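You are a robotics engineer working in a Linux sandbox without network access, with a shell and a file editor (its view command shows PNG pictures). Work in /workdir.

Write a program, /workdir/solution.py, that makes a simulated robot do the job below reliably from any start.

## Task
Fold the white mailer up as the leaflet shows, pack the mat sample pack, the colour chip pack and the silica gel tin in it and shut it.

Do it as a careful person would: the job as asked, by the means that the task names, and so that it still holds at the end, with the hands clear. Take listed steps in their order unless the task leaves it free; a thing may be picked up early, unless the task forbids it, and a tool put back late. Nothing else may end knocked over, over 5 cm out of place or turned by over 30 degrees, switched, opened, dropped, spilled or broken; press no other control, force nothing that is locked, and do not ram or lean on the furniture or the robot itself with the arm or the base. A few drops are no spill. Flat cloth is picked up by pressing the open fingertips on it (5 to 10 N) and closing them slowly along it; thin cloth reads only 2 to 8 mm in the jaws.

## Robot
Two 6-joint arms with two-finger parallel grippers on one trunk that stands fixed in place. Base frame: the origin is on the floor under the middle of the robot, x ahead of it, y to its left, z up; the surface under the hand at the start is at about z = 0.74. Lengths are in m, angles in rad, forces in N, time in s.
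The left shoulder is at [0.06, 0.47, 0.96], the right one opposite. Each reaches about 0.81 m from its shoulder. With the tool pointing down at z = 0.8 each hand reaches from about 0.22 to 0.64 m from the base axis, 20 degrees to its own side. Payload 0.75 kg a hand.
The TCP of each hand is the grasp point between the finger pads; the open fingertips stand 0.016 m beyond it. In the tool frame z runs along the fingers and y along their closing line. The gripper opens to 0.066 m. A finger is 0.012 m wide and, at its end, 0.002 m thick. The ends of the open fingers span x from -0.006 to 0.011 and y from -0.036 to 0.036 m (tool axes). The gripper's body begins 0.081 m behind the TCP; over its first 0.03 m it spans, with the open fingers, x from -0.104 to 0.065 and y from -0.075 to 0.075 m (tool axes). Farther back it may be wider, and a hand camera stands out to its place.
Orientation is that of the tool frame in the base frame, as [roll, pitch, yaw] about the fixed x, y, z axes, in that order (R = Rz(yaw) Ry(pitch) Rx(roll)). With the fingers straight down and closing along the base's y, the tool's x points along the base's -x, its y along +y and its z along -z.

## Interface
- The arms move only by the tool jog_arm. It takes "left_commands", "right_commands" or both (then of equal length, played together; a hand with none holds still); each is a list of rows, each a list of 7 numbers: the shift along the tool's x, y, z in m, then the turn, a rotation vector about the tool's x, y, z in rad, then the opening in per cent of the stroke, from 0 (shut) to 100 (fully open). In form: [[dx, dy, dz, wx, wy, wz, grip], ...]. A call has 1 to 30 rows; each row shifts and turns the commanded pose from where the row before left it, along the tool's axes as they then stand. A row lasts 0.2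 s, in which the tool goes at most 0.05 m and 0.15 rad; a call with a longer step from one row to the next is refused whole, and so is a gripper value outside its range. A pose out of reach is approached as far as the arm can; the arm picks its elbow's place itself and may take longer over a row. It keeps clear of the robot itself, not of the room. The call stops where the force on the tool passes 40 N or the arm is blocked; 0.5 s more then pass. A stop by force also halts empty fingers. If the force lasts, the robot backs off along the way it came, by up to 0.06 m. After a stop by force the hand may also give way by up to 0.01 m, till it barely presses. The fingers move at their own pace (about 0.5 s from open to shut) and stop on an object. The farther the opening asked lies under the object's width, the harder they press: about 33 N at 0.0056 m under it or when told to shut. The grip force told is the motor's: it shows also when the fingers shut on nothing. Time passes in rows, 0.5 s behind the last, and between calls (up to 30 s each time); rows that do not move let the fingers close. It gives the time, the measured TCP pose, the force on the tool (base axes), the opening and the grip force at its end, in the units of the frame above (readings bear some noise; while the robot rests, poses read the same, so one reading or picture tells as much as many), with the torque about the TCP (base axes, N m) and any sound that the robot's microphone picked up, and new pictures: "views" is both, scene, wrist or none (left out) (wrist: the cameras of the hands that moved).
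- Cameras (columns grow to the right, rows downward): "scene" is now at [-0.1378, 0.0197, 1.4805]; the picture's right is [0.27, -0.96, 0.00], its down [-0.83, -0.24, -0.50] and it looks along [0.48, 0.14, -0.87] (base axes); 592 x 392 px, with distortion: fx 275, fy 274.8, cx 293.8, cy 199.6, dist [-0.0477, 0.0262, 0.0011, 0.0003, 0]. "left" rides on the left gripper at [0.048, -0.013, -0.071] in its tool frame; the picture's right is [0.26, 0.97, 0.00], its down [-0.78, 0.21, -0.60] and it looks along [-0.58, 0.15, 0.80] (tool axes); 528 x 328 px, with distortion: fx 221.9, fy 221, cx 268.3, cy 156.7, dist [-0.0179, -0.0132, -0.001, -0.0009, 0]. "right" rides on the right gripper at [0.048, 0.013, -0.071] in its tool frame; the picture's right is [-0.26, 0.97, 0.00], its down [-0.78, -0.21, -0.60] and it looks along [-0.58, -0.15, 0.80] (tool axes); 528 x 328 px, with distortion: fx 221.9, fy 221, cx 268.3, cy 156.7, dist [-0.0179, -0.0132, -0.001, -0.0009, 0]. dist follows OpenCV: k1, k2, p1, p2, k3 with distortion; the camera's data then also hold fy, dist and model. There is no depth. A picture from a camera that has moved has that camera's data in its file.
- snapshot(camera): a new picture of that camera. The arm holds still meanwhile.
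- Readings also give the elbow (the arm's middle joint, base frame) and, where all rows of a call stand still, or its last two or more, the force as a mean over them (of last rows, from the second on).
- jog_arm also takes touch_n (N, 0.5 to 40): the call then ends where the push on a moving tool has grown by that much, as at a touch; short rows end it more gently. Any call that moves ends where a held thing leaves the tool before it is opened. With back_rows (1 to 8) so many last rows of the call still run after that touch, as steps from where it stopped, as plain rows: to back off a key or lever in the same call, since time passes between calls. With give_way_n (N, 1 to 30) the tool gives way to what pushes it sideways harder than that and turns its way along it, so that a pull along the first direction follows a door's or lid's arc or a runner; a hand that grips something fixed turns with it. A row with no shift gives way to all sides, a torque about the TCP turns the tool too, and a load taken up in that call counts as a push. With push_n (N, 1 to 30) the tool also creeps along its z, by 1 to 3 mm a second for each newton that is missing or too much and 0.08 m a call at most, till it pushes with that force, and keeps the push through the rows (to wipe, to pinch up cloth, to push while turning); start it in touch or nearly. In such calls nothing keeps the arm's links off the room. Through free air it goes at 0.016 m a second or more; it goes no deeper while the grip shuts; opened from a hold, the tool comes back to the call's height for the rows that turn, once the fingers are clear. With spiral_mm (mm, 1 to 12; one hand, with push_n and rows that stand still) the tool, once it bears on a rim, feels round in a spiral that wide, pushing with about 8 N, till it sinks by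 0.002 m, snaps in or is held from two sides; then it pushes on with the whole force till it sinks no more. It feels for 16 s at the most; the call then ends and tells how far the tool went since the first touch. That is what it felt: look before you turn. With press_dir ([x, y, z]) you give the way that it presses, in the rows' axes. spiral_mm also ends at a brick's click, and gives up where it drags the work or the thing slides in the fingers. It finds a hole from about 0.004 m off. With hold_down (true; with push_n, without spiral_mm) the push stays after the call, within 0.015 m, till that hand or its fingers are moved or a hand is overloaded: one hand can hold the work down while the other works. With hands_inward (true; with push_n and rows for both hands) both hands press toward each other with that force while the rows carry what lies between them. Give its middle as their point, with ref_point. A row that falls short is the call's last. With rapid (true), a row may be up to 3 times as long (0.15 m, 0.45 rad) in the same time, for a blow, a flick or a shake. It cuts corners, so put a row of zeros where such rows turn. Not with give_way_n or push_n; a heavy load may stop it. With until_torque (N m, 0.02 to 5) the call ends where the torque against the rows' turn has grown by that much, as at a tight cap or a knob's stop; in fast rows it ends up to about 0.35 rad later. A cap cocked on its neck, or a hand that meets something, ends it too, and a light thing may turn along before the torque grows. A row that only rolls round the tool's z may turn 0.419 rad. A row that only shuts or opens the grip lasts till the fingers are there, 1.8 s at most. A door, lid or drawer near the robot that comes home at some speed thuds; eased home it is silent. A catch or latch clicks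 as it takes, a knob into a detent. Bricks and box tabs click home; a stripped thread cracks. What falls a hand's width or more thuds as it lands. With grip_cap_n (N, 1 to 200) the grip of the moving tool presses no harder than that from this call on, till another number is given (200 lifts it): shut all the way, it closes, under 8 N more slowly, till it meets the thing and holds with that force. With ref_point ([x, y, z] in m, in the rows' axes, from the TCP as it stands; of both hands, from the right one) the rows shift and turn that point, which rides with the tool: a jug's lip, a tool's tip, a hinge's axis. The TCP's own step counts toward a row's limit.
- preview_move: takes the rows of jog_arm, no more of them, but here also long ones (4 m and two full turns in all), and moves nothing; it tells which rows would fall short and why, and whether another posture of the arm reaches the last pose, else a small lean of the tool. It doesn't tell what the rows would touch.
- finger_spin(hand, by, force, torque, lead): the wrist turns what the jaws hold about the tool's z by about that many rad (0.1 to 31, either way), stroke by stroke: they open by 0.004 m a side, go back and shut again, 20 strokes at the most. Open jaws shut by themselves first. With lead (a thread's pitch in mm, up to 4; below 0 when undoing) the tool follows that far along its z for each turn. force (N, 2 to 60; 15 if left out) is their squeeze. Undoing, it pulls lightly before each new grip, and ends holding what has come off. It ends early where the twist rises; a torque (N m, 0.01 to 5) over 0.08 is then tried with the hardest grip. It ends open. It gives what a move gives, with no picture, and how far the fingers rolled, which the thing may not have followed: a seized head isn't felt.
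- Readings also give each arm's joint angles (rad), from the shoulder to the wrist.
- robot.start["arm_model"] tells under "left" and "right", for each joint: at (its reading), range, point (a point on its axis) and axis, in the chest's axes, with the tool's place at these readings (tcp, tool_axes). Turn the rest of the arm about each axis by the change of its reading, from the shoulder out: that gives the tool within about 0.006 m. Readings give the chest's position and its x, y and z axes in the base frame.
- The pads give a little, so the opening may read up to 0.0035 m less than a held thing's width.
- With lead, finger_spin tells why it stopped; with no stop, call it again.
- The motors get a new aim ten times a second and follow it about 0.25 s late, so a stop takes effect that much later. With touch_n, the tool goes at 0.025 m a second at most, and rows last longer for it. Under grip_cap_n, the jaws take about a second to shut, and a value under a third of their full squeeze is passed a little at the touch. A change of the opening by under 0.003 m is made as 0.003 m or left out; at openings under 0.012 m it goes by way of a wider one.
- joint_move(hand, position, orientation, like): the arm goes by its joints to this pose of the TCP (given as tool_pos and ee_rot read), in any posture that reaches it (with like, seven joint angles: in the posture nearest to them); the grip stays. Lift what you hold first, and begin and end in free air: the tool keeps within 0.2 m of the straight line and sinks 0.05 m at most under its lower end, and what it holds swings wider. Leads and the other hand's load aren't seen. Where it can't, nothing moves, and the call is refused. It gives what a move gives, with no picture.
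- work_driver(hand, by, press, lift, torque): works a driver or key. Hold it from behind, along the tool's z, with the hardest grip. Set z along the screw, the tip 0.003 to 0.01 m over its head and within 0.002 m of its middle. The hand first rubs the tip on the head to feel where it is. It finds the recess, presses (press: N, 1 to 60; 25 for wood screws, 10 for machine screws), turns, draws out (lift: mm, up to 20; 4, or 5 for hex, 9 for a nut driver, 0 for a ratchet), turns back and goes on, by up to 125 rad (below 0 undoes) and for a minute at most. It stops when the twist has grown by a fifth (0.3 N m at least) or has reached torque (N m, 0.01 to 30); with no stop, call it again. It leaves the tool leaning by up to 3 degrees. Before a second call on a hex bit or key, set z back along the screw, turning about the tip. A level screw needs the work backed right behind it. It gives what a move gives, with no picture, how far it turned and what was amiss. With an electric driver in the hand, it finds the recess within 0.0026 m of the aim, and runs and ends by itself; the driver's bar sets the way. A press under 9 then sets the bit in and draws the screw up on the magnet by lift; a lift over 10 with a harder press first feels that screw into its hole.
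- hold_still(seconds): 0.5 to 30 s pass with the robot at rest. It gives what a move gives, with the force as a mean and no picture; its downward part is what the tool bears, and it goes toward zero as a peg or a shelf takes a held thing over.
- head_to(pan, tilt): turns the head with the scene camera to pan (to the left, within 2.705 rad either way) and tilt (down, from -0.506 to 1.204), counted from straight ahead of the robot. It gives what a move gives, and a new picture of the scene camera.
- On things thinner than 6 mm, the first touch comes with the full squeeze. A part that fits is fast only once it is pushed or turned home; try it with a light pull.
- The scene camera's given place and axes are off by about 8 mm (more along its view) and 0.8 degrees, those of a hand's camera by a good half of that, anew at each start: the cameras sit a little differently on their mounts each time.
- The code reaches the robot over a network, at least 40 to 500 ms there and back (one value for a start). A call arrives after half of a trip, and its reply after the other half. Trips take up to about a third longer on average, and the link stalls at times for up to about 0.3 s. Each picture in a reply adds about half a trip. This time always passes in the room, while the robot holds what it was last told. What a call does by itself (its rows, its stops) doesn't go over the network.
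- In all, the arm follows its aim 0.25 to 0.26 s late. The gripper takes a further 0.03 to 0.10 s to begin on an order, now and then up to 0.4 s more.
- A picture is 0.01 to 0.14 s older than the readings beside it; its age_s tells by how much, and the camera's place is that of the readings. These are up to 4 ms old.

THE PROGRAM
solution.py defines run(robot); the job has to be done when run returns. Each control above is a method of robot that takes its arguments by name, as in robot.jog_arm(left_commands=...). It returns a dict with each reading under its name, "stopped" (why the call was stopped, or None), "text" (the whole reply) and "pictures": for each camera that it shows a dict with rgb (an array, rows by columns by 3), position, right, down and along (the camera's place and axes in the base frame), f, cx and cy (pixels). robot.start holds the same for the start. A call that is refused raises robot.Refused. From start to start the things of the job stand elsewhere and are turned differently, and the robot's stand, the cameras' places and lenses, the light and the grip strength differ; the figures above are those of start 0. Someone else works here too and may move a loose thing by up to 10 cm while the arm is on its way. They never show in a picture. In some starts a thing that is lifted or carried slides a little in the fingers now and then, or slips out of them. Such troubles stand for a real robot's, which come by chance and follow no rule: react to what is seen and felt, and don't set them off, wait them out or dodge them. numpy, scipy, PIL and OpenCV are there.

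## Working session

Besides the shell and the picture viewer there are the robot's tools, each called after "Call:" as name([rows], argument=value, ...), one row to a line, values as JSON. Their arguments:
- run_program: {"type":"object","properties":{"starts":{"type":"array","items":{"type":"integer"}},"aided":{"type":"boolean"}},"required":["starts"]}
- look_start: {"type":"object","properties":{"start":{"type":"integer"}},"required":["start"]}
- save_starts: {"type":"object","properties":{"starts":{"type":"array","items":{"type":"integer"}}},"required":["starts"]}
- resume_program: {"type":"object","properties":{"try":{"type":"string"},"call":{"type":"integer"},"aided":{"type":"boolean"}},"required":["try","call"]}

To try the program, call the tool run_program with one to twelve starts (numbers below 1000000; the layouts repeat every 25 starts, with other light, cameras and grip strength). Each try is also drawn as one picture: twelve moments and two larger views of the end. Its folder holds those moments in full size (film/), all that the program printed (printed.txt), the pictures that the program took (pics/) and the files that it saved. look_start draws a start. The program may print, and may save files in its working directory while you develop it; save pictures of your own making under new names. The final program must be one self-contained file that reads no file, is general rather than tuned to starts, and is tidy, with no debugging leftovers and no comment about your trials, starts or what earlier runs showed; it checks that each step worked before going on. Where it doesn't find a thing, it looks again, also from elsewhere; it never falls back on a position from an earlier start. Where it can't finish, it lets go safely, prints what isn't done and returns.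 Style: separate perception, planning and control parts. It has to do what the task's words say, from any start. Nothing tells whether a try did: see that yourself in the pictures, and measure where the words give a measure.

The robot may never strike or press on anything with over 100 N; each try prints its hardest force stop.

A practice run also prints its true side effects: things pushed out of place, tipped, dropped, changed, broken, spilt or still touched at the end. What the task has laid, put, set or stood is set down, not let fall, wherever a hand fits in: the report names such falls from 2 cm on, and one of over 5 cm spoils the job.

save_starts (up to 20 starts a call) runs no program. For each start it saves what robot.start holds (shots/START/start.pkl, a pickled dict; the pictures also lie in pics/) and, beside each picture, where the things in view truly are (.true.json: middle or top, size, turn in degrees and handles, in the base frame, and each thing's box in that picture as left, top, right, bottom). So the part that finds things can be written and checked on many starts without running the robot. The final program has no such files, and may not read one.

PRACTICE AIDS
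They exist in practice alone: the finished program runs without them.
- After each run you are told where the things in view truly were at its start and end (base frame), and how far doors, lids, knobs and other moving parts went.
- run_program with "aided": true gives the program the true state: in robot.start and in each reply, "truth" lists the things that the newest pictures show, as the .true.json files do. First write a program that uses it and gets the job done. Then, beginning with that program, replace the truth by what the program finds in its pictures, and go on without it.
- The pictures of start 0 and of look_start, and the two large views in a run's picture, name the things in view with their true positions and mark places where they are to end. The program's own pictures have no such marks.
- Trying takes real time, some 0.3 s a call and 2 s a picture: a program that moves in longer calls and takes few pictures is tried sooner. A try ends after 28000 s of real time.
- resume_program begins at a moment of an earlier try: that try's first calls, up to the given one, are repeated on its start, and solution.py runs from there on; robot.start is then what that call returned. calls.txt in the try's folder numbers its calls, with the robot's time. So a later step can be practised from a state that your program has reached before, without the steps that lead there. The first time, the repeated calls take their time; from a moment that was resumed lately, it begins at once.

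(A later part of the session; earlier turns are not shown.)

Call:
run_program(starts=[10,16,23,14,18,19,27,29,30,31,46,25], aided=true)

```text
start 10: the program ran to its end; ended at 2096 s after 1132 calls; force stops 0; side effects: none; picture: runs/113_start10/film.png
truly, at the start (base frame, m): white mailer middle [0.311, -0.034, 0.741], turned -94.0 degrees; mat sample pack middle [0.466, -0.268, 0.748], turned -172.0 degrees; white mailer inside top [0.315, -0.034, 0.743], turned -94.0 degrees; colour chip pack middle [0.396, 0.365, 0.748], turned 145.0 degrees; silica gel tin middle [0.528, 0.152, 0.748], turned -104.0 degrees; white mailer left inner wall middle [0.326, 0.162, 0.741], turned to 0.0 degrees (shut 90.0, open 0.0); white mailer left wall top middle [0.323, 0.129, 0.741], turned to 0.0 degrees (shut 90.0, open 0.0); white mailer left outer wall middle [0.321, 0.095, 0.741], turned to -0.0 degrees (shut 90.0, open 0.0); white mailer left back ear middle [0.401, 0.078, 0.741], turned to 0.0 degrees (shut 90.0, open 0.0); white mailer right back ear middle [0.383, -0.158, 0.741], turned to 0.0 degrees (shut 90.0, open 0.0); white mailer right outer wall middle [0.301, -0.162, 0.741], turned to -0.0 degrees (shut 90.0, open 0.0); white mailer back wall middle [0.394, -0.04, 0.741], turned to -0.0 degrees (shut 90.0, open 0.0); white mailer right wall top middle [0.298, -0.196, 0.741], turned to 0.0 degrees (shut 90.0, open 0.0); white mailer left front ear middle [0.238, 0.09, 0.741], turned to -0.0 degrees (shut 90.0, open 0.0); white mailer right front ear middle [0.22, -0.145, 0.741], turned to -0.0 degrees (shut 90.0, open 0.0); white mailer left lid wing middle [0.483, 0.063, 0.741], turned to 0.0 degrees (shut 90.0, open 0.0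)
truly, at the end (base frame, m): white mailer right wall top middle [0.426, -0.094, 0.803], turned to 85.7 degrees (shut 90.0, open 0.0); white mailer left wall top middle [0.421, 0.096, 0.803], turned to 81.4 degrees (shut 90.0, open 0.0); white mailer left front ear middle [0.391, 0.096, 0.771], turned to 89.5 degrees (shut 90.0, open 0.0); white mailer right outer wall middle [0.426, -0.097, 0.772], turned to 89.6 degrees (shut 90.0, open 0.0); white mailer left outer wall middle [0.421, 0.1, 0.772], turned to 89.6 degrees (shut 90.0, open 0.0); white mailer right inner wall middle [0.426, -0.09, 0.773], turned to 93.6 degrees (shut 90.0, open 0.0); white mailer left inner wall middle [0.421, 0.093, 0.774], turned to 97.8 degrees (shut 90.0, open 0.0); white mailer left lid wing middle [0.422, 0.089, 0.778], turned to 89.0 degrees (shut 90.0, open 0.0)
truly, parts that move: white mailer left inner wall turns from 90 (shut) to 0 (open) degrees: 0 at the start, 0 to 111.2 on the way, 97.8 at the end; white mailer left wall top turns from 90 (shut) to 0 (open) degrees: 0 at the start, -0.3 to 93.5 on the way, 81.4 at the end; white mailer left outer wall turns from 90 (shut) to 0 (open) degrees: -0 at the start, -0.2 to 91.5 on the way, 89.6 at the end; white mailer left back ear turns from 90 (shut) to 0 (open) degrees: 0 at the start, -25.9 to 139.9 on the way, 89.5 at the end; white mailer right back ear turns from 90 (shut) to 0 (open) degrees: 0 at the start, -25.9 to 141.9 on the way, 89.5 at the end; white mailer right outer wall turns from 90 (shut) to 0 (open) degrees: -0 at the start, -0.2 to 90.4 on the way, 89.6 at the end; white mailer back wall turns from 90 (shut) to 0 (open) degrees: -0 at the start, -0.5 to 147 on the way, 91.2 at the end; white mailer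 right wall top turns from 90 (shut) to 0 (open) degrees: 0 at the start, -0.1 to 98.3 on the way, 85.7 at the end
Could not bend the lid back: the right hand does not reach all the way.

start 16: the program ran to its end; ended at 2046 s after 1178 calls; force stops 1, the hardest at 40 N; side effects: none; picture: runs/113_start16/film.png
truly, at the start (base frame, m): white mailer middle [0.43, -0.067, 0.741], turned 120.0 degrees; mat sample pack middle [0.508, -0.347, 0.748], turned 46.0 degrees; white mailer inside top [0.426, -0.069, 0.743], turned 120.0 degrees; colour chip pack middle [0.353, 0.383, 0.748], turned -41.0 degrees; silica gel tin middle [0.471, 0.176, 0.748], turned -32.0 degrees; white mailer lid middle [0.288, -0.149, 0.741], turned to -0.0 degrees (shut 90.0, open 0.0); white mailer back wall middle [0.358, -0.108, 0.741], turned to -0.0 degrees (shut 90.0, open 0.0); white mailer left lid wing middle [0.343, -0.244, 0.741], turned to 0.0 degrees (shut 90.0, open 0.0); white mailer tuck flap middle [0.22, -0.188, 0.741], turned to -0.0 degrees (shut 90.0, open 0.0); white mailer left back ear middle [0.419, -0.21, 0.741], turned to 0.0 degrees (shut 90.0, open 0.0); white mailer right lid wing middle [0.232, -0.055, 0.741], turned to 0.0 degrees (shut 90.0, open 0.0); white mailer right back ear middle [0.3, -0.006, 0.741], turned to 0.0 degrees (shut 90.0, open 0.0); white mailer right inner wall middle [0.331, 0.103, 0.741], turned to 0.0 degrees (shut 90.0, open 0.0); white mailer right wall top middle [0.348, 0.074, 0.741], turned to 0.0 degrees (shut 90.0, open 0.0); white mailer left outer wall middle [0.495, -0.178, 0.741], turned to -0.0 degrees (shut 90.0, open 0.0); white mailer right outer wall middle [0.365, 0.045, 0.741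], turned to -0.0 degrees (shut 90.0, open 0.0)
truly, at the end (base frame, m): white mailer right wall top middle [0.431, -0.105, 0.803], turned to 81.7 degrees (shut 90.0, open 0.0); white mailer left wall top middle [0.428, 0.086, 0.803], turned to 82.5 degrees (shut 90.0, open 0.0); white mailer left front ear middle [0.398, 0.085, 0.771], turned to 89.5 degrees (shut 90.0, open 0.0); white mailer right inner wall middle [0.431, -0.101, 0.774], turned to 97.6 degrees (shut 90.0, open 0.0); white mailer left outer wall middle [0.428, 0.089, 0.772], turned to 89.6 degrees (shut 90.0, open 0.0); white mailer left inner wall middle [0.428, 0.082, 0.773], turned to 96.9 degrees (shut 90.0, open 0.0); white mailer left lid wing middle [0.429, 0.078, 0.778], turned to 88.9 degrees (shut 90.0, open 0.0)
truly, parts that move: white mailer lid turns from 90 (shut) to 0 (open) degrees: -0 at the start, -64 to 91.5 on the way, 91.5 at the end; white mailer back wall turns from 90 (shut) to 0 (open) degrees: -0 at the start, -0.3 to 148.2 on the way, 91.2 at the end; white mailer left lid wing turns from 90 (shut) to 0 (open) degrees: 0 at the start, -0.2 to 97.1 on the way, 88.9 at the end; white mailer tuck flap turns from 90 (shut) to 0 (open) degrees: -0 at the start, -0 to 115.8 on the way, 88.1 at the end; white mailer left back ear turns from 90 (shut) to 0 (open) degrees: 0 at the start, -28 to 140.8 on the way, 89.5 at the end; white mailer right lid wing turns from 90 (shut) to 0 (open) degrees: 0 at the start, 0 to 96.9 on the way, 89 at the end; white mailer right back ear turns from 90 (shut) to 0 (open) degrees: 0 at the start, -28 to 136.2 on the way, 89.5 at the end; white mailer right inner wall turns from 90 (shut) to 0 (open) degrees: 0 at the start, 0 to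 109.4 on the way, 97.6 at the end
Could not slide the mailer to its place: a move ended early: stopped in row 6 (right hand): the force on the tool passed its limit at 40 N (the readings are from after the stop); the commanded pose is now the measured one.

start 23: the program ran to its end; ended at 2422 s after 1299 calls; force stops 0; side effects: none; picture: runs/113_start23/film.png
truly, at the start (base frame, m): white mailer middle [0.273, -0.023, 0.741], turned -92.0 degrees; mat sample pack middle [0.539, -0.395, 0.748], turned 86.0 degrees; white mailer inside top [0.277, -0.023, 0.743], turned -92.0 degrees; colour chip pack middle [0.265, 0.313, 0.748], turned 101.0 degrees; silica gel tin middle [0.515, 0.195, 0.748], turned -83.0 degrees; white mailer right back ear middle [0.35, -0.144, 0.741], turned to 0.0 degrees (shut 90.0, open 0.0); white mailer right lid wing middle [0.434, -0.138, 0.741], turned to 0.0 degrees (shut 90.0, open 0.0); white mailer right outer wall middle [0.268, -0.152, 0.741], turned to -0.0 degrees (shut 90.0, open 0.0); white mailer back wall middle [0.356, -0.026, 0.741], turned to -0.0 degrees (shut 90.0, open 0.0); white mailer right wall top middle [0.267, -0.186, 0.741], turned to 0.0 degrees (shut 90.0, open 0.0); white mailer lid middle [0.437, -0.029, 0.741], turned to -0.0 degrees (shut 90.0, open 0.0); white mailer right inner wall middle [0.266, -0.219, 0.741], turned to 0.0 degrees (shut 90.0, open 0.0); white mailer left back ear middle [0.359, 0.092, 0.741], turned to 0.0 degrees (shut 90.0, open 0.0); white mailer left outer wall middle [0.278, 0.106, 0.741], turned to -0.0 degrees (shut 90.0, open 0.0); white mailer left wall top middle [0.279, 0.14, 0.741], turned to 0.0 degrees (shut 90.0, open 0.0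); white mailer tuck flap middle [0.515, -0.032, 0.741], turned to -0.0 degrees (shut 90.0, open 0.0)
truly, at the end (base frame, m): white mailer left wall top middle [0.418, 0.101, 0.803], turned to 87.3 degrees (shut 90.0, open 0.0); white mailer left front ear middle [0.389, 0.099, 0.771], turned to 89.4 degrees (shut 90.0, open 0.0); white mailer right wall top middle [0.428, -0.089, 0.803], turned to 80.4 degrees (shut 90.0, open 0.0); white mailer left outer wall middle [0.418, 0.104, 0.772], turned to 89.5 degrees (shut 90.0, open 0.0); white mailer left lid wing middle [0.42, 0.093, 0.778], turned to 89.0 degrees (shut 90.0, open 0.0); white mailer right inner wall middle [0.428, -0.086, 0.774], turned to 98.8 degrees (shut 90.0, open 0.0)
truly, parts that move: white mailer right back ear turns from 90 (shut) to 0 (open) degrees: 0 at the start, -27.8 to 141.9 on the way, 89.5 at the end; white mailer right lid wing turns from 90 (shut) to 0 (open) degrees: 0 at the start, 0 to 97 on the way, 89 at the end; white mailer right outer wall turns from 90 (shut) to 0 (open) degrees: -0 at the start, -0.2 to 90.4 on the way, 89.6 at the end; white mailer back wall turns from 90 (shut) to 0 (open) degrees: -0 at the start, -0.3 to 148.1 on the way, 91.2 at the end; white mailer right wall top turns from 90 (shut) to 0 (open) degrees: 0 at the start, 0 to 99 on the way, 80.4 at the end; white mailer lid turns from 90 (shut) to 0 (open) degrees: -0 at the start, -61.8 to 91.4 on the way, 91.4 at the end; white mailer right inner wall turns from 90 (shut) to 0 (open) degrees: 0 at the start, 0 to 111.3 on the way, 98.8 at the end; white mailer left back ear turns from 90 (shut) to 0 (open) degrees: 0 at the start, -27.8 to 137.2 on the way, 89.5 at the end
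Could not bend the lid back: the right hand does not reach all the way.

start 14: the program ran to its end; ended at 2148 s after 1198 calls; force stops 0; side effects: none; picture: runs/113_start14/film.png
truly, at the start (base frame, m): white mailer middle [0.374, 0.02, 0.741], turned -101.0 degrees; mat sample pack middle [0.541, -0.278, 0.748], turned -102.0 degrees; white mailer inside top [0.378, 0.019, 0.743], turned -101.0 degrees; colour chip pack middle [0.347, 0.344, 0.748], turned 88.0 degrees; silica gel tin middle [0.512, 0.252, 0.748], turned 140.0 degrees; white mailer left wall top middle [0.405, 0.18, 0.741], turned to 0.0 degrees (shut 90.0, open 0.0); white mailer left inner wall middle [0.412, 0.213, 0.741], turned to 0.0 degrees (shut 90.0, open 0.0); white mailer left outer wall middle [0.399, 0.147, 0.741], turned to -0.0 degrees (shut 90.0, open 0.0); white mailer left front ear middle [0.317, 0.152, 0.741], turned to -0.0 degrees (shut 90.0, open 0.0); white mailer left back ear middle [0.477, 0.12, 0.741], turned to 0.0 degrees (shut 90.0, open 0.0); white mailer right front ear middle [0.272, -0.08, 0.741], turned to -0.0 degrees (shut 90.0, open 0.0); white mailer right outer wall middle [0.349, -0.106, 0.741], turned to -0.0 degrees (shut 90.0, open 0.0); white mailer front wall middle [0.293, 0.036, 0.741], turned to -0.0 degrees (shut 90.0, open 0.0); white mailer right wall top middle [0.343, -0.14, 0.741], turned to 0.0 degrees (shut 90.0, open 0.0); white mailer right inner wall middle [0.337, -0.172, 0.741], turned to 0.0 degrees (shut 90.0, open 0.0); white mailer back wall middle [0.456, 0.004, 0.741], turned to -0.0 degrees (shut 90.0, open 0.0)
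truly, at the end (base frame, m): white mailer right wall top middle [0.417, -0.098, 0.803], turned to 81.5 degrees (shut 90.0, open 0.0); white mailer left wall top middle [0.422, 0.093, 0.803], turned to 83.2 degrees (shut 90.0, open 0.0); white mailer left front ear middle [0.392, 0.093, 0.771], turned to 89.5 degrees (shut 90.0, open 0.0); white mailer right inner wall middle [0.417, -0.094, 0.774], turned to 97.7 degrees (shut 90.0, open 0.0); white mailer left outer wall middle [0.422, 0.096, 0.772], turned to 89.6 degrees (shut 90.0, open 0.0); white mailer left inner wall middle [0.422, 0.089, 0.773], turned to 96.1 degrees (shut 90.0, open 0.0); white mailer left lid wing middle [0.423, 0.085, 0.778], turned to 89.0 degrees (shut 90.0, open 0.0)
truly, parts that move: white mailer left wall top turns from 90 (shut) to 0 (open) degrees: 0 at the start, -0.5 to 98.1 on the way, 83.2 at the end; white mailer left inner wall turns from 90 (shut) to 0 (open) degrees: 0 at the start, 0 to 111.7 on the way, 96.1 at the end; white mailer left outer wall turns from 90 (shut) to 0 (open) degrees: -0 at the start, -0.2 to 90.4 on the way, 89.6 at the end; white mailer left front ear turns from 90 (shut) to 0 (open) degrees: -0 at the start, -32.1 to 133.6 on the way, 89.5 at the end; white mailer left back ear turns from 90 (shut) to 0 (open) degrees: 0 at the start, -27.8 to 142.1 on the way, 89.5 at the end; white mailer right front ear turns from 90 (shut) to 0 (open) degrees: -0 at the start, -32.1 to 140.6 on the way, 89.5 at the end; white mailer right outer wall turns from 90 (shut) to 0 (open) degrees: -0 at the start, -0.1 to 90.4 on the way, 89.6 at the end; white mailer front wall turns from 90 (shut) to 0 (open) degrees: -0 at the start, -0 to 147.9 on the way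, 89.3 at the end
Could not raise the back wall: the right hand does not reach all the way.

start 18: the program ran to its end; ended at 2096 s after 1086 calls; force stops 0; side effects: none; picture: runs/113_start18/film.png
truly, at the start (base frame, m): white mailer middle [0.352, 0.003, 0.741], turned -94.0 degrees; mat sample pack middle [0.623, -0.295, 0.748], turned 3.0 degrees; white mailer inside top [0.356, 0.003, 0.743], turned -94.0 degrees; colour chip pack middle [0.281, 0.351, 0.748], turned 123.0 degrees; silica gel tin middle [0.416, 0.298, 0.748], turned 15.0 degrees; white mailer left front ear middle [0.279, 0.127, 0.741], turned to -0.0 degrees (shut 90.0, open 0.0); white mailer left wall top middle [0.364, 0.166, 0.741], turned to 0.0 degrees (shut 90.0, open 0.0); white mailer left outer wall middle [0.361, 0.132, 0.741], turned to -0.0 degrees (shut 90.0, open 0.0); white mailer left inner wall middle [0.366, 0.199, 0.741], turned to 0.0 degrees (shut 90.0, open 0.0); white mailer right front ear middle [0.262, -0.108, 0.741], turned to -0.0 degrees (shut 90.0, open 0.0); white mailer front wall middle [0.269, 0.009, 0.741], turned to 0.0 degrees (shut 90.0, open 0.0); white mailer right outer wall middle [0.342, -0.125, 0.741], turned to -0.0 degrees (shut 90.0, open 0.0); white mailer right wall top middle [0.34, -0.159, 0.741], turned to 0.0 degrees (shut 90.0, open 0.0); white mailer left back ear middle [0.442, 0.115, 0.741], turned to 0.0 degrees (shut 90.0, open 0.0); white mailer right inner wall middle [0.337, -0.192, 0.741], turned to 0.0 degrees (shut 90.0, open 0.0); white mailer right back ear middle [0.424, -0.12, 0.741], turned to 0.0 degrees (shut 90.0, open 0.0)
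truly, at the end (base frame, m): white mailer right wall top middle [0.425, -0.093, 0.803], turned to 82.0 degrees (shut 90.0, open 0.0); white mailer left wall top middle [0.415, 0.097, 0.803], turned to 83.2 degrees (shut 90.0, open 0.0); white mailer left front ear middle [0.385, 0.096, 0.771], turned to 89.5 degrees (shut 90.0, open 0.0); white mailer right outer wall middle [0.425, -0.096, 0.772], turned to 89.6 degrees (shut 90.0, open 0.0); white mailer left outer wall middle [0.414, 0.101, 0.772], turned to 89.6 degrees (shut 90.0, open 0.0); white mailer right inner wall middle [0.425, -0.089, 0.773], turned to 97.3 degrees (shut 90.0, open 0.0); white mailer left inner wall middle [0.415, 0.094, 0.773], turned to 96.1 degrees (shut 90.0, open 0.0); white mailer left lid wing middle [0.416, 0.09, 0.778], turned to 89.0 degrees (shut 90.0, open 0.0)
truly, parts that move: white mailer left front ear turns from 90 (shut) to 0 (open) degrees: -0 at the start, -25.9 to 136.6 on the way, 89.5 at the end; white mailer left wall top turns from 90 (shut) to 0 (open) degrees: 0 at the start, 0 to 97.8 on the way, 83.2 at the end; white mailer left outer wall turns from 90 (shut) to 0 (open) degrees: -0 at the start, -0.2 to 90.5 on the way, 89.6 at the end; white mailer left inner wall turns from 90 (shut) to 0 (open) degrees: 0 at the start, 0 to 112.5 on the way, 96.1 at the end; white mailer right front ear turns from 90 (shut) to 0 (open) degrees: -0 at the start, -25.9 to 137.1 on the way, 89.5 at the end; white mailer front wall turns from 90 (shut) to 0 (open) degrees: 0 at the start, 0 to 145.7 on the way, 89.3 at the end; white mailer right outer wall turns from 90 (shut) to 0 (open) degrees: -0 at the start, -0.2 to 90.4 on the way, 89.6 at the end; white mailer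 right wall top turns from 90 (shut) to 0 (open) degrees: 0 at the start, 0 to 98.4 on the way, 82 at the end

start 19: the program ran to its end; ended at 2383 s after 1277 calls; force stops 0; side effects: none; picture: runs/113_start19/film.png
truly, at the start (base frame, m): white mailer middle [0.326, 0.087, 0.741], turned -80.0 degrees; mat sample pack middle [0.456, -0.218, 0.748], turned 65.0 degrees; white mailer inside top [0.33, 0.088, 0.743], turned -80.0 degrees; colour chip pack middle [0.255, 0.383, 0.748], turned -162.0 degrees; silica gel tin middle [0.454, 0.344, 0.748], turned 165.0 degrees; white mailer right outer wall middle [0.349, -0.04, 0.741], turned to -0.0 degrees (shut 90.0, open 0.0); white mailer right back ear middle [0.427, -0.014, 0.741], turned to 0.0 degrees (shut 90.0, open 0.0); white mailer right wall top middle [0.355, -0.073, 0.741], turned to 0.0 degrees (shut 90.0, open 0.0); white mailer right front ear middle [0.267, -0.044, 0.741], turned to -0.0 degrees (shut 90.0, open 0.0); white mailer back wall middle [0.408, 0.102, 0.741], turned to -0.0 degrees (shut 90.0, open 0.0); white mailer right inner wall middle [0.361, -0.106, 0.741], turned to 0.0 degrees (shut 90.0, open 0.0); white mailer front wall middle [0.244, 0.072, 0.741], turned to 0.0 degrees (shut 90.0, open 0.0); white mailer right lid wing middle [0.508, 0.01, 0.741], turned to 0.0 degrees (shut 90.0, open 0.0); white mailer lid middle [0.488, 0.117, 0.741], turned to -0.0 degrees (shut 90.0, open 0.0); white mailer left inner wall middle [0.29, 0.28, 0.741], turned to 0.0 degrees (shut 90.0, open 0.0); white mailer left wall top middle [0.296, 0.247, 0.741], turned to 0.0 degrees (shut 90.0, open 0.0)
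truly, at the end (base frame, m): white mailer left wall top middle [0.418, 0.104, 0.803], turned to 83.1 degrees (shut 90.0, open 0.0); white mailer left front ear middle [0.388, 0.103, 0.771], turned to 89.5 degrees (shut 90.0, open 0.0); white mailer left outer wall middle [0.418, 0.107, 0.772], turned to 89.6 degrees (shut 90.0, open 0.0); white mailer right wall top middle [0.422, -0.087, 0.803], turned to 85.1 degrees (shut 90.0, open 0.0); white mailer left inner wall middle [0.418, 0.1, 0.773], turned to 96.2 degrees (shut 90.0, open 0.0); white mailer left lid wing middle [0.42, 0.096, 0.778], turned to 89.0 degrees (shut 90.0, open 0.0); white mailer right outer wall middle [0.422, -0.09, 0.772], turned to 89.6 degrees (shut 90.0, open 0.0); white mailer right inner wall middle [0.422, -0.083, 0.773], turned to 94.2 degrees (shut 90.0, open 0.0)
truly, parts that move: white mailer right outer wall turns from 90 (shut) to 0 (open) degrees: -0 at the start, -0.2 to 90.4 on the way, 89.6 at the end; white mailer right back ear turns from 90 (shut) to 0 (open) degrees: 0 at the start, -27.8 to 144.8 on the way, 89.5 at the end; white mailer right wall top turns from 90 (shut) to 0 (open) degrees: 0 at the start, 0 to 99.1 on the way, 85.1 at the end; white mailer right front ear turns from 90 (shut) to 0 (open) degrees: -0 at the start, -23.2 to 140.3 on the way, 89.5 at the end; white mailer back wall turns from 90 (shut) to 0 (open) degrees: -0 at the start, -0.3 to 148.2 on the way, 91.2 at the end; white mailer right inner wall turns from 90 (shut) to 0 (open) degrees: 0 at the start, 0 to 112.9 on the way, 94.2 at the end; white mailer front wall turns from 90 (shut) to 0 (open) degrees: 0 at the start, 0 to 144.7 on the way, 89.2 at the end; white mailer right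 lid wing turns from 90 (shut) to 0 (open) degrees: 0 at the start, 0 to 97.3 on the way, 89 at the end

start 27: the program ran to its end; ended at 2493 s after 1310 calls; force stops 1, the hardest at 40 N; side effects: none; picture: runs/113_start27/film.png
truly, at the start (base frame, m): white mailer middle [0.324, -0.12, 0.741], turned -132.0 degrees; mat sample pack middle [0.402, -0.416, 0.748], turned 45.0 degrees; white mailer inside top [0.327, -0.123, 0.743], turned -132.0 degrees; colour chip pack middle [0.425, 0.288, 0.748], turned -54.0 degrees; silica gel tin middle [0.511, 0.147, 0.748], turned -39.0 degrees; white mailer left front ear middle [0.341, 0.022, 0.741], turned to -0.0 degrees (shut 90.0, open 0.0); white mailer left wall top middle [0.432, 0.002, 0.741], turned to 0.0 degrees (shut 90.0, open 0.0); white mailer left inner wall middle [0.454, 0.027, 0.741], turned to 0.0 degrees (shut 90.0, open 0.0); white mailer left outer wall middle [0.41, -0.023, 0.741], turned to -0.0 degrees (shut 90.0, open 0.0); white mailer front wall middle [0.262, -0.065, 0.741], turned to 0.0 degrees (shut 90.0, open 0.0); white mailer right back ear middle [0.307, -0.262, 0.741], turned to 0.0 degrees (shut 90.0, open 0.0); white mailer right lid wing middle [0.375, -0.311, 0.741], turned to 0.0 degrees (shut 90.0, open 0.0); white mailer back wall middle [0.386, -0.175, 0.741], turned to -0.0 degrees (shut 90.0, open 0.0); white mailer right outer wall middle [0.238, -0.216, 0.741], turned to -0.0 degrees (shut 90.0, open 0.0); white mailer left back ear middle [0.463, -0.086, 0.741], turned to 0.0 degrees (shut 90.0, open 0.0); white mailer lid middle [0.447, -0.229, 0.741], turned to -0.0 degrees (shut 90.0, open 0.0)
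truly, at the end (base frame, m): white mailer right wall top middle [0.435, -0.11, 0.803], turned to 81.4 degrees (shut 90.0, open 0.0); white mailer right outer wall middle [0.435, -0.113, 0.772], turned to 89.6 degrees (shut 90.0, open 0.0); white mailer left wall top middle [0.425, 0.08, 0.803], turned to 81.6 degrees (shut 90.0, open 0.0); white mailer right inner wall middle [0.435, -0.106, 0.774], turned to 97.9 degrees (shut 90.0, open 0.0); white mailer left outer wall middle [0.425, 0.084, 0.772], turned to 89.6 degrees (shut 90.0, open 0.0); white mailer left inner wall middle [0.425, 0.076, 0.774], turned to 97.6 degrees (shut 90.0, open 0.0); white mailer left lid wing middle [0.426, 0.072, 0.778], turned to 89.0 degrees (shut 90.0, open 0.0)
truly, parts that move: white mailer left front ear turns from 90 (shut) to 0 (open) degrees: -0 at the start, -19.5 to 134 on the way, 89.5 at the end; white mailer left wall top turns from 90 (shut) to 0 (open) degrees: 0 at the start, -0.1 to 94.8 on the way, 81.6 at the end; white mailer left inner wall turns from 90 (shut) to 0 (open) degrees: 0 at the start, 0 to 110.8 on the way, 97.6 at the end; white mailer left outer wall turns from 90 (shut) to 0 (open) degrees: -0 at the start, -0.2 to 90.5 on the way, 89.6 at the end; white mailer front wall turns from 90 (shut) to 0 (open) degrees: 0 at the start, 0 to 143.3 on the way, 89.2 at the end; white mailer right back ear turns from 90 (shut) to 0 (open) degrees: 0 at the start, -26.7 to 141.8 on the way, 89.5 at the end; white mailer right lid wing turns from 90 (shut) to 0 (open) degrees: 0 at the start, 0 to 96.1 on the way, 89 at the end; white mailer back wall turns from 90 (shut) to 0 (open) degrees: -0 at the start, -0.4 to 147.3 on the way, 91.2 at the end
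Could not raise the front wall: a move ended early: stopped in row 1 (left hand): the force on the tool passed its limit at 40 N (the readings are from after the stop); the commanded pose is now the measured one.
Could not pack the colour chip pack: the colour chip pack is not where it was.
Could not set aside the colour chip pack: a move ended early: stopped in row 8 (left hand): the held thing left the tool; the commanded pose is now the measured one.
Could not pack the silica gel tin: a move ended early: stopped in row 5 (left hand): the held thing left the tool; the commanded pose is now the measured one.
Could not pack the silica gel tin: a move ended early: stopped (left hand): the held thing left the tool; the commanded pose is now the measured one.

start 29: the program ran to its end; ended at 1914 s after 1069 calls; force stops 0; side effects: none; picture: runs/113_start29/film.png
truly, at the start (base frame, m): white mailer middle [0.317, 0.014, 0.741], turned -81.0 degrees; mat sample pack middle [0.493, -0.233, 0.748], turned -106.0 degrees; white mailer inside top [0.321, 0.014, 0.743], turned -81.0 degrees; colour chip pack middle [0.463, 0.312, 0.748], turned 12.0 degrees; silica gel tin middle [0.326, 0.387, 0.748], turned 12.0 degrees; white mailer right front ear middle [0.256, -0.116, 0.741], turned to -0.0 degrees (shut 90.0, open 0.0); white mailer right outer wall middle [0.338, -0.113, 0.741], turned to -0.0 degrees (shut 90.0, open 0.0); white mailer front wall middle [0.235, 0.0, 0.741], turned to -0.0 degrees (shut 90.0, open 0.0); white mailer right wall top middle [0.344, -0.147, 0.741], turned to 0.0 degrees (shut 90.0, open 0.0); white mailer right inner wall middle [0.349, -0.18, 0.741], turned to 0.0 degrees (shut 90.0, open 0.0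); white mailer right back ear middle [0.417, -0.089, 0.741], turned to 0.0 degrees (shut 90.0, open 0.0); white mailer back wall middle [0.399, 0.027, 0.741], turned to -0.0 degrees (shut 90.0, open 0.0); white mailer left front ear middle [0.217, 0.117, 0.741], turned to -0.0 degrees (shut 90.0, open 0.0); white mailer left outer wall middle [0.296, 0.141, 0.741], turned to -0.0 degrees (shut 90.0, open 0.0); white mailer left inner wall middle [0.285, 0.207, 0.741], turned to 0.0 degrees (shut 90.0, open 0.0); white mailer right lid wing middle [0.497, -0.067, 0.741], turned to 0.0 degrees (shut 90.0, open 0.0)
truly, at the end (base frame, m): white mailer right wall top middle [0.426, -0.1, 0.803], turned to 84.5 degrees (shut 90.0, open 0.0); white mailer left wall top middle [0.408, 0.09, 0.803], turned to 82.4 degrees (shut 90.0, open 0.0); white mailer left outer wall middle [0.408, 0.093, 0.772], turned to 89.6 degrees (shut 90.0, open 0.0); white mailer right inner wall middle [0.426, -0.096, 0.773], turned to 94.8 degrees (shut 90.0, open 0.0); white mailer left inner wall middle [0.408, 0.086, 0.773], turned to 96.9 degrees (shut 90.0, open 0.0); white mailer left lid wing middle [0.41, 0.082, 0.778], turned to 89.0 degrees (shut 90.0, open 0.0)
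truly, parts that move: white mailer right front ear turns from 90 (shut) to 0 (open) degrees: -0 at the start, -24 to 138.1 on the way, 89.5 at the end; white mailer right outer wall turns from 90 (shut) to 0 (open) degrees: -0 at the start, -0.2 to 90.4 on the way, 89.6 at the end; white mailer front wall turns from 90 (shut) to 0 (open) degrees: -0 at the start, -0 to 145 on the way, 89.2 at the end; white mailer right wall top turns from 90 (shut) to 0 (open) degrees: 0 at the start, 0 to 98.6 on the way, 84.5 at the end; white mailer right inner wall turns from 90 (shut) to 0 (open) degrees: 0 at the start, 0 to 107.3 on the way, 94.8 at the end; white mailer right back ear turns from 90 (shut) to 0 (open) degrees: 0 at the start, -27.5 to 142.2 on the way, 89.5 at the end; white mailer back wall turns from 90 (shut) to 0 (open) degrees: -0 at the start, -0.4 to 147.5 on the way, 91.2 at the end; white mailer left front ear turns from 90 (shut) to 0 (open) degrees: -0 at the start, -24 to 131.9 on the way, 89.5 at the end

start 30: the program ran to its end; ended at 2319 s after 1172 calls; force stops 0; side effects: none; picture: runs/113_start30/film.png
truly, at the start (base frame, m): white mailer middle [0.268, 0.029, 0.741], turned -99.0 degrees; mat sample pack middle [0.519, -0.276, 0.748], turned 151.0 degrees; white mailer inside top [0.272, 0.029, 0.743], turned -99.0 degrees; colour chip pack middle [0.528, 0.235, 0.748], turned 35.0 degrees; silica gel tin middle [0.358, 0.313, 0.748], turned -143.0 degrees; white mailer left inner wall middle [0.298, 0.223, 0.741], turned to 0.0 degrees (shut 90.0, open 0.0); white mailer left back ear middle [0.367, 0.133, 0.741], turned to 0.0 degrees (shut 90.0, open 0.0); white mailer left wall top middle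 [0.293, 0.19, 0.741], turned to 0.0 degrees (shut 90.0, open 0.0); white mailer right back ear middle [0.33, -0.1, 0.741], turned to 0.0 degrees (shut 90.0, open 0.0); white mailer left outer wall middle [0.288, 0.157, 0.741], turned to -0.0 degrees (shut 90.0, open 0.0); white mailer left lid wing middle [0.447, 0.112, 0.741], turned to 0.0 degrees (shut 90.0, open 0.0); white mailer right lid wing middle [0.413, -0.104, 0.741], turned to 0.0 degrees (shut 90.0, open 0.0); white mailer right outer wall middle [0.248, -0.098, 0.741], turned to -0.0 degrees (shut 90.0, open 0.0); white mailer right wall top middle [0.242, -0.132, 0.741], turned to 0.0 degrees (shut 90.0, open 0.0); white mailer right inner wall middle [0.237, -0.164, 0.741], turned to 0.0 degrees (shut 90.0, open 0.0); white mailer back wall middle [0.35, 0.016, 0.741], turned to -0.0 degrees (shut 90.0, open 0.0)
truly, at the end (base frame, m): white mailer right wall top middle [0.42, -0.096, 0.803], turned to 81.3 degrees (shut 90.0, open 0.0); white mailer left wall top middle [0.414, 0.095, 0.803], turned to 83.0 degrees (shut 90.0, open 0.0); white mailer left front ear middle [0.384, 0.094, 0.771], turned to 89.5 degrees (shut 90.0, open 0.0); white mailer left outer wall middle [0.414, 0.098, 0.772], turned to 89.6 degrees (shut 90.0, open 0.0); white mailer right inner wall middle [0.42, -0.092, 0.774], turned to 98.0 degrees (shut 90.0, open 0.0); white mailer left inner wall middle [0.414, 0.091, 0.773], turned to 96.3 degrees (shut 90.0, open 0.0); white mailer left lid wing middle [0.415, 0.087, 0.778], turned to 89.0 degrees (shut 90.0, open 0.0)
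truly, parts that move: white mailer left inner wall turns from 90 (shut) to 0 (open) degrees: 0 at the start, 0 to 110.2 on the way, 96.3 at the end; white mailer left back ear turns from 90 (shut) to 0 (open) degrees: 0 at the start, -27.1 to 140.8 on the way, 89.5 at the end; white mailer left wall top turns from 90 (shut) to 0 (open) degrees: 0 at the start, 0 to 95.5 on the way, 83 at the end; white mailer right back ear turns from 90 (shut) to 0 (open) degrees: 0 at the start, -27.1 to 139.8 on the way, 89.5 at the end; white mailer left outer wall turns from 90 (shut) to 0 (open) degrees: -0 at the start, -0.2 to 90.6 on the way, 89.6 at the end; white mailer left lid wing turns from 90 (shut) to 0 (open) degrees: 0 at the start, 0 to 96.2 on the way, 89 at the end; white mailer right lid wing turns from 90 (shut) to 0 (open) degrees: 0 at the start, 0 to 96.4 on the way, 89 at the end; white mailer right outer wall turns from 90 (shut) to 0 (open) degrees: -0 at the start, -0.1 to 90.4 on the way, 89.6 at the end
Could not set aside the silica gel tin: the silica gel tin is not where it was.

start 31: the program ran to its end; ended at 2030 s after 1098 calls; force stops 0; side effects: none; picture: runs/113_start31/film.png
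truly, at the start (base frame, m): white mailer middle [0.356, -0.043, 0.741], turned -142.0 degrees; mat sample pack middle [0.337, -0.43, 0.748], turned -19.0 degrees; white mailer inside top [0.359, -0.046, 0.743], turned -142.0 degrees; colour chip pack middle [0.303, 0.26, 0.748], turned -153.0 degrees; silica gel tin middle [0.55, 0.212, 0.748], turned -124.0 degrees; white mailer left front ear middle [0.399, 0.094, 0.741], turned to -0.0 degrees (shut 90.0, open 0.0); white mailer right lid wing middle [0.372, -0.24, 0.741], turned to 0.0 degrees (shut 90.0, open 0.0); white mailer left outer wall middle [0.458, 0.036, 0.741], turned to -0.0 degrees (shut 90.0, open 0.0); white mailer lid middle [0.458, -0.173, 0.741], turned to -0.0 degrees (shut 90.0, open 0.0); white mailer left wall top middle [0.484, 0.057, 0.741], turned to 0.0 degrees (shut 90.0, open 0.0); white mailer tuck flap middle [0.506, -0.234, 0.741], turned to -0.0 degrees (shut 90.0, open 0.0); white mailer left inner wall middle [0.511, 0.078, 0.741], turned to 0.0 degrees (shut 90.0, open 0.0); white mailer front wall middle [0.305, 0.022, 0.741], turned to 0.0 degrees (shut 90.0, open 0.0); white mailer back wall middle [0.408, -0.109, 0.741], turned to -0.0 degrees (shut 90.0, open 0.0); white mailer right back ear middle [0.314, -0.18, 0.741], turned to 0.0 degrees (shut 90.0, open 0.0); white mailer left back ear middle [0.499, -0.035, 0.741], turned to 0.0 degrees (shut 90.0, open 0.0)
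truly, at the end (base frame, m): white mailer left wall top middle [0.401, 0.098, 0.803], turned to 86.7 degrees (shut 90.0, open 0.0); white mailer right wall top middle [0.397, -0.092, 0.803], turned to 81.2 degrees (shut 90.0, open 0.0); white mailer left front ear middle [0.371, 0.099, 0.771], turned to 89.4 degrees (shut 90.0, open 0.0); white mailer left outer wall middle [0.401, 0.101, 0.772], turned to 89.6 degrees (shut 90.0, open 0.0); white mailer left inner wall middle [0.401, 0.094, 0.773], turned to 92.6 degrees (shut 90.0, open 0.0); white mailer left lid wing middle [0.402, 0.09, 0.778], turned to 89.0 degrees (shut 90.0, open 0.0); white mailer right inner wall middle [0.398, -0.089, 0.774], turned to 98.1 degrees (shut 90.0, open 0.0)
truly, parts that move: white mailer left front ear turns from 90 (shut) to 0 (open) degrees: -0 at the start, -25.4 to 132.9 on the way, 89.4 at the end; white mailer right lid wing turns from 90 (shut) to 0 (open) degrees: 0 at the start, 0 to 96 on the way, 89 at the end; white mailer left outer wall turns from 90 (shut) to 0 (open) degrees: -0 at the start, -0.2 to 90.7 on the way, 89.6 at the end; white mailer lid turns from 90 (shut) to 0 (open) degrees: -0 at the start, -63.8 to 91.4 on the way, 91.4 at the end; white mailer left wall top turns from 90 (shut) to 0 (open) degrees: 0 at the start, -0.2 to 93.7 on the way, 86.7 at the end; white mailer tuck flap turns from 90 (shut) to 0 (open) degrees: -0 at the start, -0.3 to 116.1 on the way, 88.2 at the end; white mailer left inner wall turns from 90 (shut) to 0 (open) degrees: 0 at the start, 0 to 111.6 on the way, 92.6 at the end; white mailer front wall turns from 90 (shut) to 0 (open) degrees: 0 at the start, 0 to 145.5 on the way, 89.2 at the end
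Could not set aside the silica gel tin: the silica gel tin is not where it was.

start 46: the program ran to its end; ended at 1928 s after 1087 calls; force stops 0; side effects: none; picture: runs/113_start46/film.png
truly, at the start (base frame, m): white mailer middle [0.351, 0.118, 0.741], turned -112.0 degrees; mat sample pack middle [0.533, -0.353, 0.748], turned -102.0 degrees; white mailer inside top [0.355, 0.117, 0.743], turned -112.0 degrees; colour chip pack middle [0.541, 0.266, 0.748], turned -85.0 degrees; silica gel tin middle [0.442, 0.432, 0.748], turned 78.0 degrees; white mailer left inner wall middle [0.425, 0.3, 0.741], turned to 0.0 degrees (shut 90.0, open 0.0); white mailer left front ear middle [0.32, 0.258, 0.741], turned to -0.0 degrees (shut 90.0, open 0.0); white mailer left wall top middle [0.412, 0.269, 0.741], turned to 0.0 degrees (shut 90.0, open 0.0); white mailer left outer wall middle [0.4, 0.238, 0.741], turned to -0.0 degrees (shut 90.0, open 0.0); white mailer right back ear middle [0.383, -0.022, 0.741], turned to 0.0 degrees (shut 90.0, open 0.0); white mailer right wall top middle [0.291, -0.033, 0.741], turned to 0.0 degrees (shut 90.0, open 0.0); white mailer right outer wall middle [0.303, -0.002, 0.741], turned to -0.0 degrees (shut 90.0, open 0.0); white mailer right inner wall middle [0.278, -0.064, 0.741], turned to 0.0 degrees (shut 90.0, open 0.0); white mailer right lid wing middle [0.463, -0.045, 0.741], turned to 0.0 degrees (shut 90.0, open 0.0); white mailer left back ear middle [0.471, 0.197, 0.741], turned to 0.0 degrees (shut 90.0, open 0.0); white mailer right front ear middle [0.232, 0.039, 0.741], turned to -0.0 degrees (shut 90.0, open 0.0)
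truly, at the end (base frame, m): white mailer right wall top middle [0.414, -0.1, 0.803], turned to 81.6 degrees (shut 90.0, open 0.0); white mailer left wall top middle [0.418, 0.09, 0.803], turned to 82.4 degrees (shut 90.0, open 0.0); white mailer left front ear middle [0.388, 0.091, 0.771], turned to 89.5 degrees (shut 90.0, open 0.0); white mailer right inner wall middle [0.415, -0.096, 0.774], turned to 97.7 degrees (shut 90.0, open 0.0); white mailer left outer wall middle [0.418, 0.094, 0.772], turned to 89.6 degrees (shut 90.0, open 0.0); white mailer left inner wall middle [0.418, 0.087, 0.773], turned to 96.9 degrees (shut 90.0, open 0.0); white mailer left lid wing middle [0.419, 0.082, 0.778], turned to 89.0 degrees (shut 90.0, open 0.0)
truly, parts that move: white mailer left inner wall turns from 90 (shut) to 0 (open) degrees: 0 at the start, -0.2 to 110.4 on the way, 96.9 at the end; white mailer left front ear turns from 90 (shut) to 0 (open) degrees: -0 at the start, -23.7 to 128.3 on the way, 89.5 at the end; white mailer left wall top turns from 90 (shut) to 0 (open) degrees: 0 at the start, 0 to 95.9 on the way, 82.4 at the end; white mailer left outer wall turns from 90 (shut) to 0 (open) degrees: -0 at the start, -0.2 to 90.5 on the way, 89.6 at the end; white mailer right back ear turns from 90 (shut) to 0 (open) degrees: 0 at the start, -30.8 to 141 on the way, 89.5 at the end; white mailer right wall top turns from 90 (shut) to 0 (open) degrees: 0 at the start, -0.2 to 98.7 on the way, 81.6 at the end; white mailer right outer wall turns from 90 (shut) to 0 (open) degrees: -0 at the start, -0.1 to 90.4 on the way, 89.6 at the end; white mailer right inner wall turns from 90 (shut) to 0 (open) degrees: 0 at the start, 0 to 109.3 on the way, 97.7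 at the end

start 25: the program ran to its end; ended at 2097 s after 1213 calls; force stops 0; side effects: none; picture: runs/113_start25/film.png
truly, at the start (base frame, m): white mailer middle [0.358, 0.015, 0.741], turned -119.0 degrees; mat sample pack middle [0.509, -0.293, 0.748], turned -3.0 degrees; white mailer inside top [0.362, 0.013, 0.743], turned -119.0 degrees; colour chip pack middle [0.315, 0.342, 0.748], turned 50.0 degrees; silica gel tin middle [0.536, 0.235, 0.748], turned -117.0 degrees; white mailer right outer wall middle [0.295, -0.097, 0.741], turned to -0.0 degrees (shut 90.0, open 0.0); white mailer right back ear middle [0.371, -0.128, 0.741], turned to 0.0 degrees (shut 90.0, open 0.0); white mailer right wall top middle [0.278, -0.127, 0.741], turned to 0.0 degrees (shut 90.0, open 0.0); white mailer right inner wall middle [0.262, -0.156, 0.741], turned to 0.0 degrees (shut 90.0, open 0.0); white mailer right front ear middle [0.229, -0.048, 0.741], turned to -0.0 degrees (shut 90.0, open 0.0); white mailer right lid wing middle [0.448, -0.161, 0.741], turned to 0.0 degrees (shut 90.0, open 0.0); white mailer back wall middle [0.431, -0.026, 0.741], turned to -0.0 degrees (shut 90.0, open 0.0); white mailer front wall middle [0.286, 0.056, 0.741], turned to 0.0 degrees (shut 90.0, open 0.0); white mailer lid middle [0.501, -0.066, 0.741], turned to -0.0 degrees (shut 90.0, open 0.0); white mailer left front ear middle [0.345, 0.158, 0.741], turned to -0.0 degrees (shut 90.0, open 0.0); white mailer tuck flap middle [0.569, -0.104, 0.741], turned to -0.0 degrees (shut 90.0, open 0.0)
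truly, at the end (base frame, m): white mailer right wall top middle [0.422, -0.103, 0.803], turned to 80.8 degrees (shut 90.0, open 0.0); white mailer left wall top middle [0.414, 0.087, 0.803], turned to 82.8 degrees (shut 90.0, open 0.0); white mailer right outer wall middle [0.422, -0.107, 0.772], turned to 89.6 degrees (shut 90.0, open 0.0); white mailer left front ear middle [0.384, 0.086, 0.771], turned to 89.5 degrees (shut 90.0, open 0.0); white mailer right inner wall middle [0.421, -0.099, 0.774], turned to 98.4 degrees (shut 90.0, open 0.0); white mailer left outer wall middle [0.413, 0.09, 0.772], turned to 89.6 degrees (shut 90.0, open 0.0); white mailer left inner wall middle [0.414, 0.083, 0.773], turned to 96.5 degrees (shut 90.0, open 0.0); white mailer left lid wing middle [0.415, 0.079, 0.778], turned to 89.0 degrees (shut 90.0, open 0.0)
truly, parts that move: white mailer right outer wall turns from 90 (shut) to 0 (open) degrees: -0 at the start, -0.2 to 90.5 on the way, 89.6 at the end; white mailer right back ear turns from 90 (shut) to 0 (open) degrees: 0 at the start, -29.7 to 141.2 on the way, 89.5 at the end; white mailer right wall top turns from 90 (shut) to 0 (open) degrees: 0 at the start, 0 to 98.5 on the way, 80.8 at the end; white mailer right inner wall turns from 90 (shut) to 0 (open) degrees: 0 at the start, 0 to 111.6 on the way, 98.4 at the end; white mailer right front ear turns from 90 (shut) to 0 (open) degrees: -0 at the start, -32.6 to 140.3 on the way, 89.5 at the end; white mailer right lid wing turns from 90 (shut) to 0 (open) degrees: 0 at the start, 0 to 98.2 on the way, 89 at the end; white mailer back wall turns from 90 (shut) to 0 (open) degrees: -0 at the start, -0.3 to 148.6 on the way, 91.2 at the end; white mailer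 front wall turns from 90 (shut) to 0 (open) degrees: 0 at the start, 0 to 148 on the way, 89.2 at the end
```

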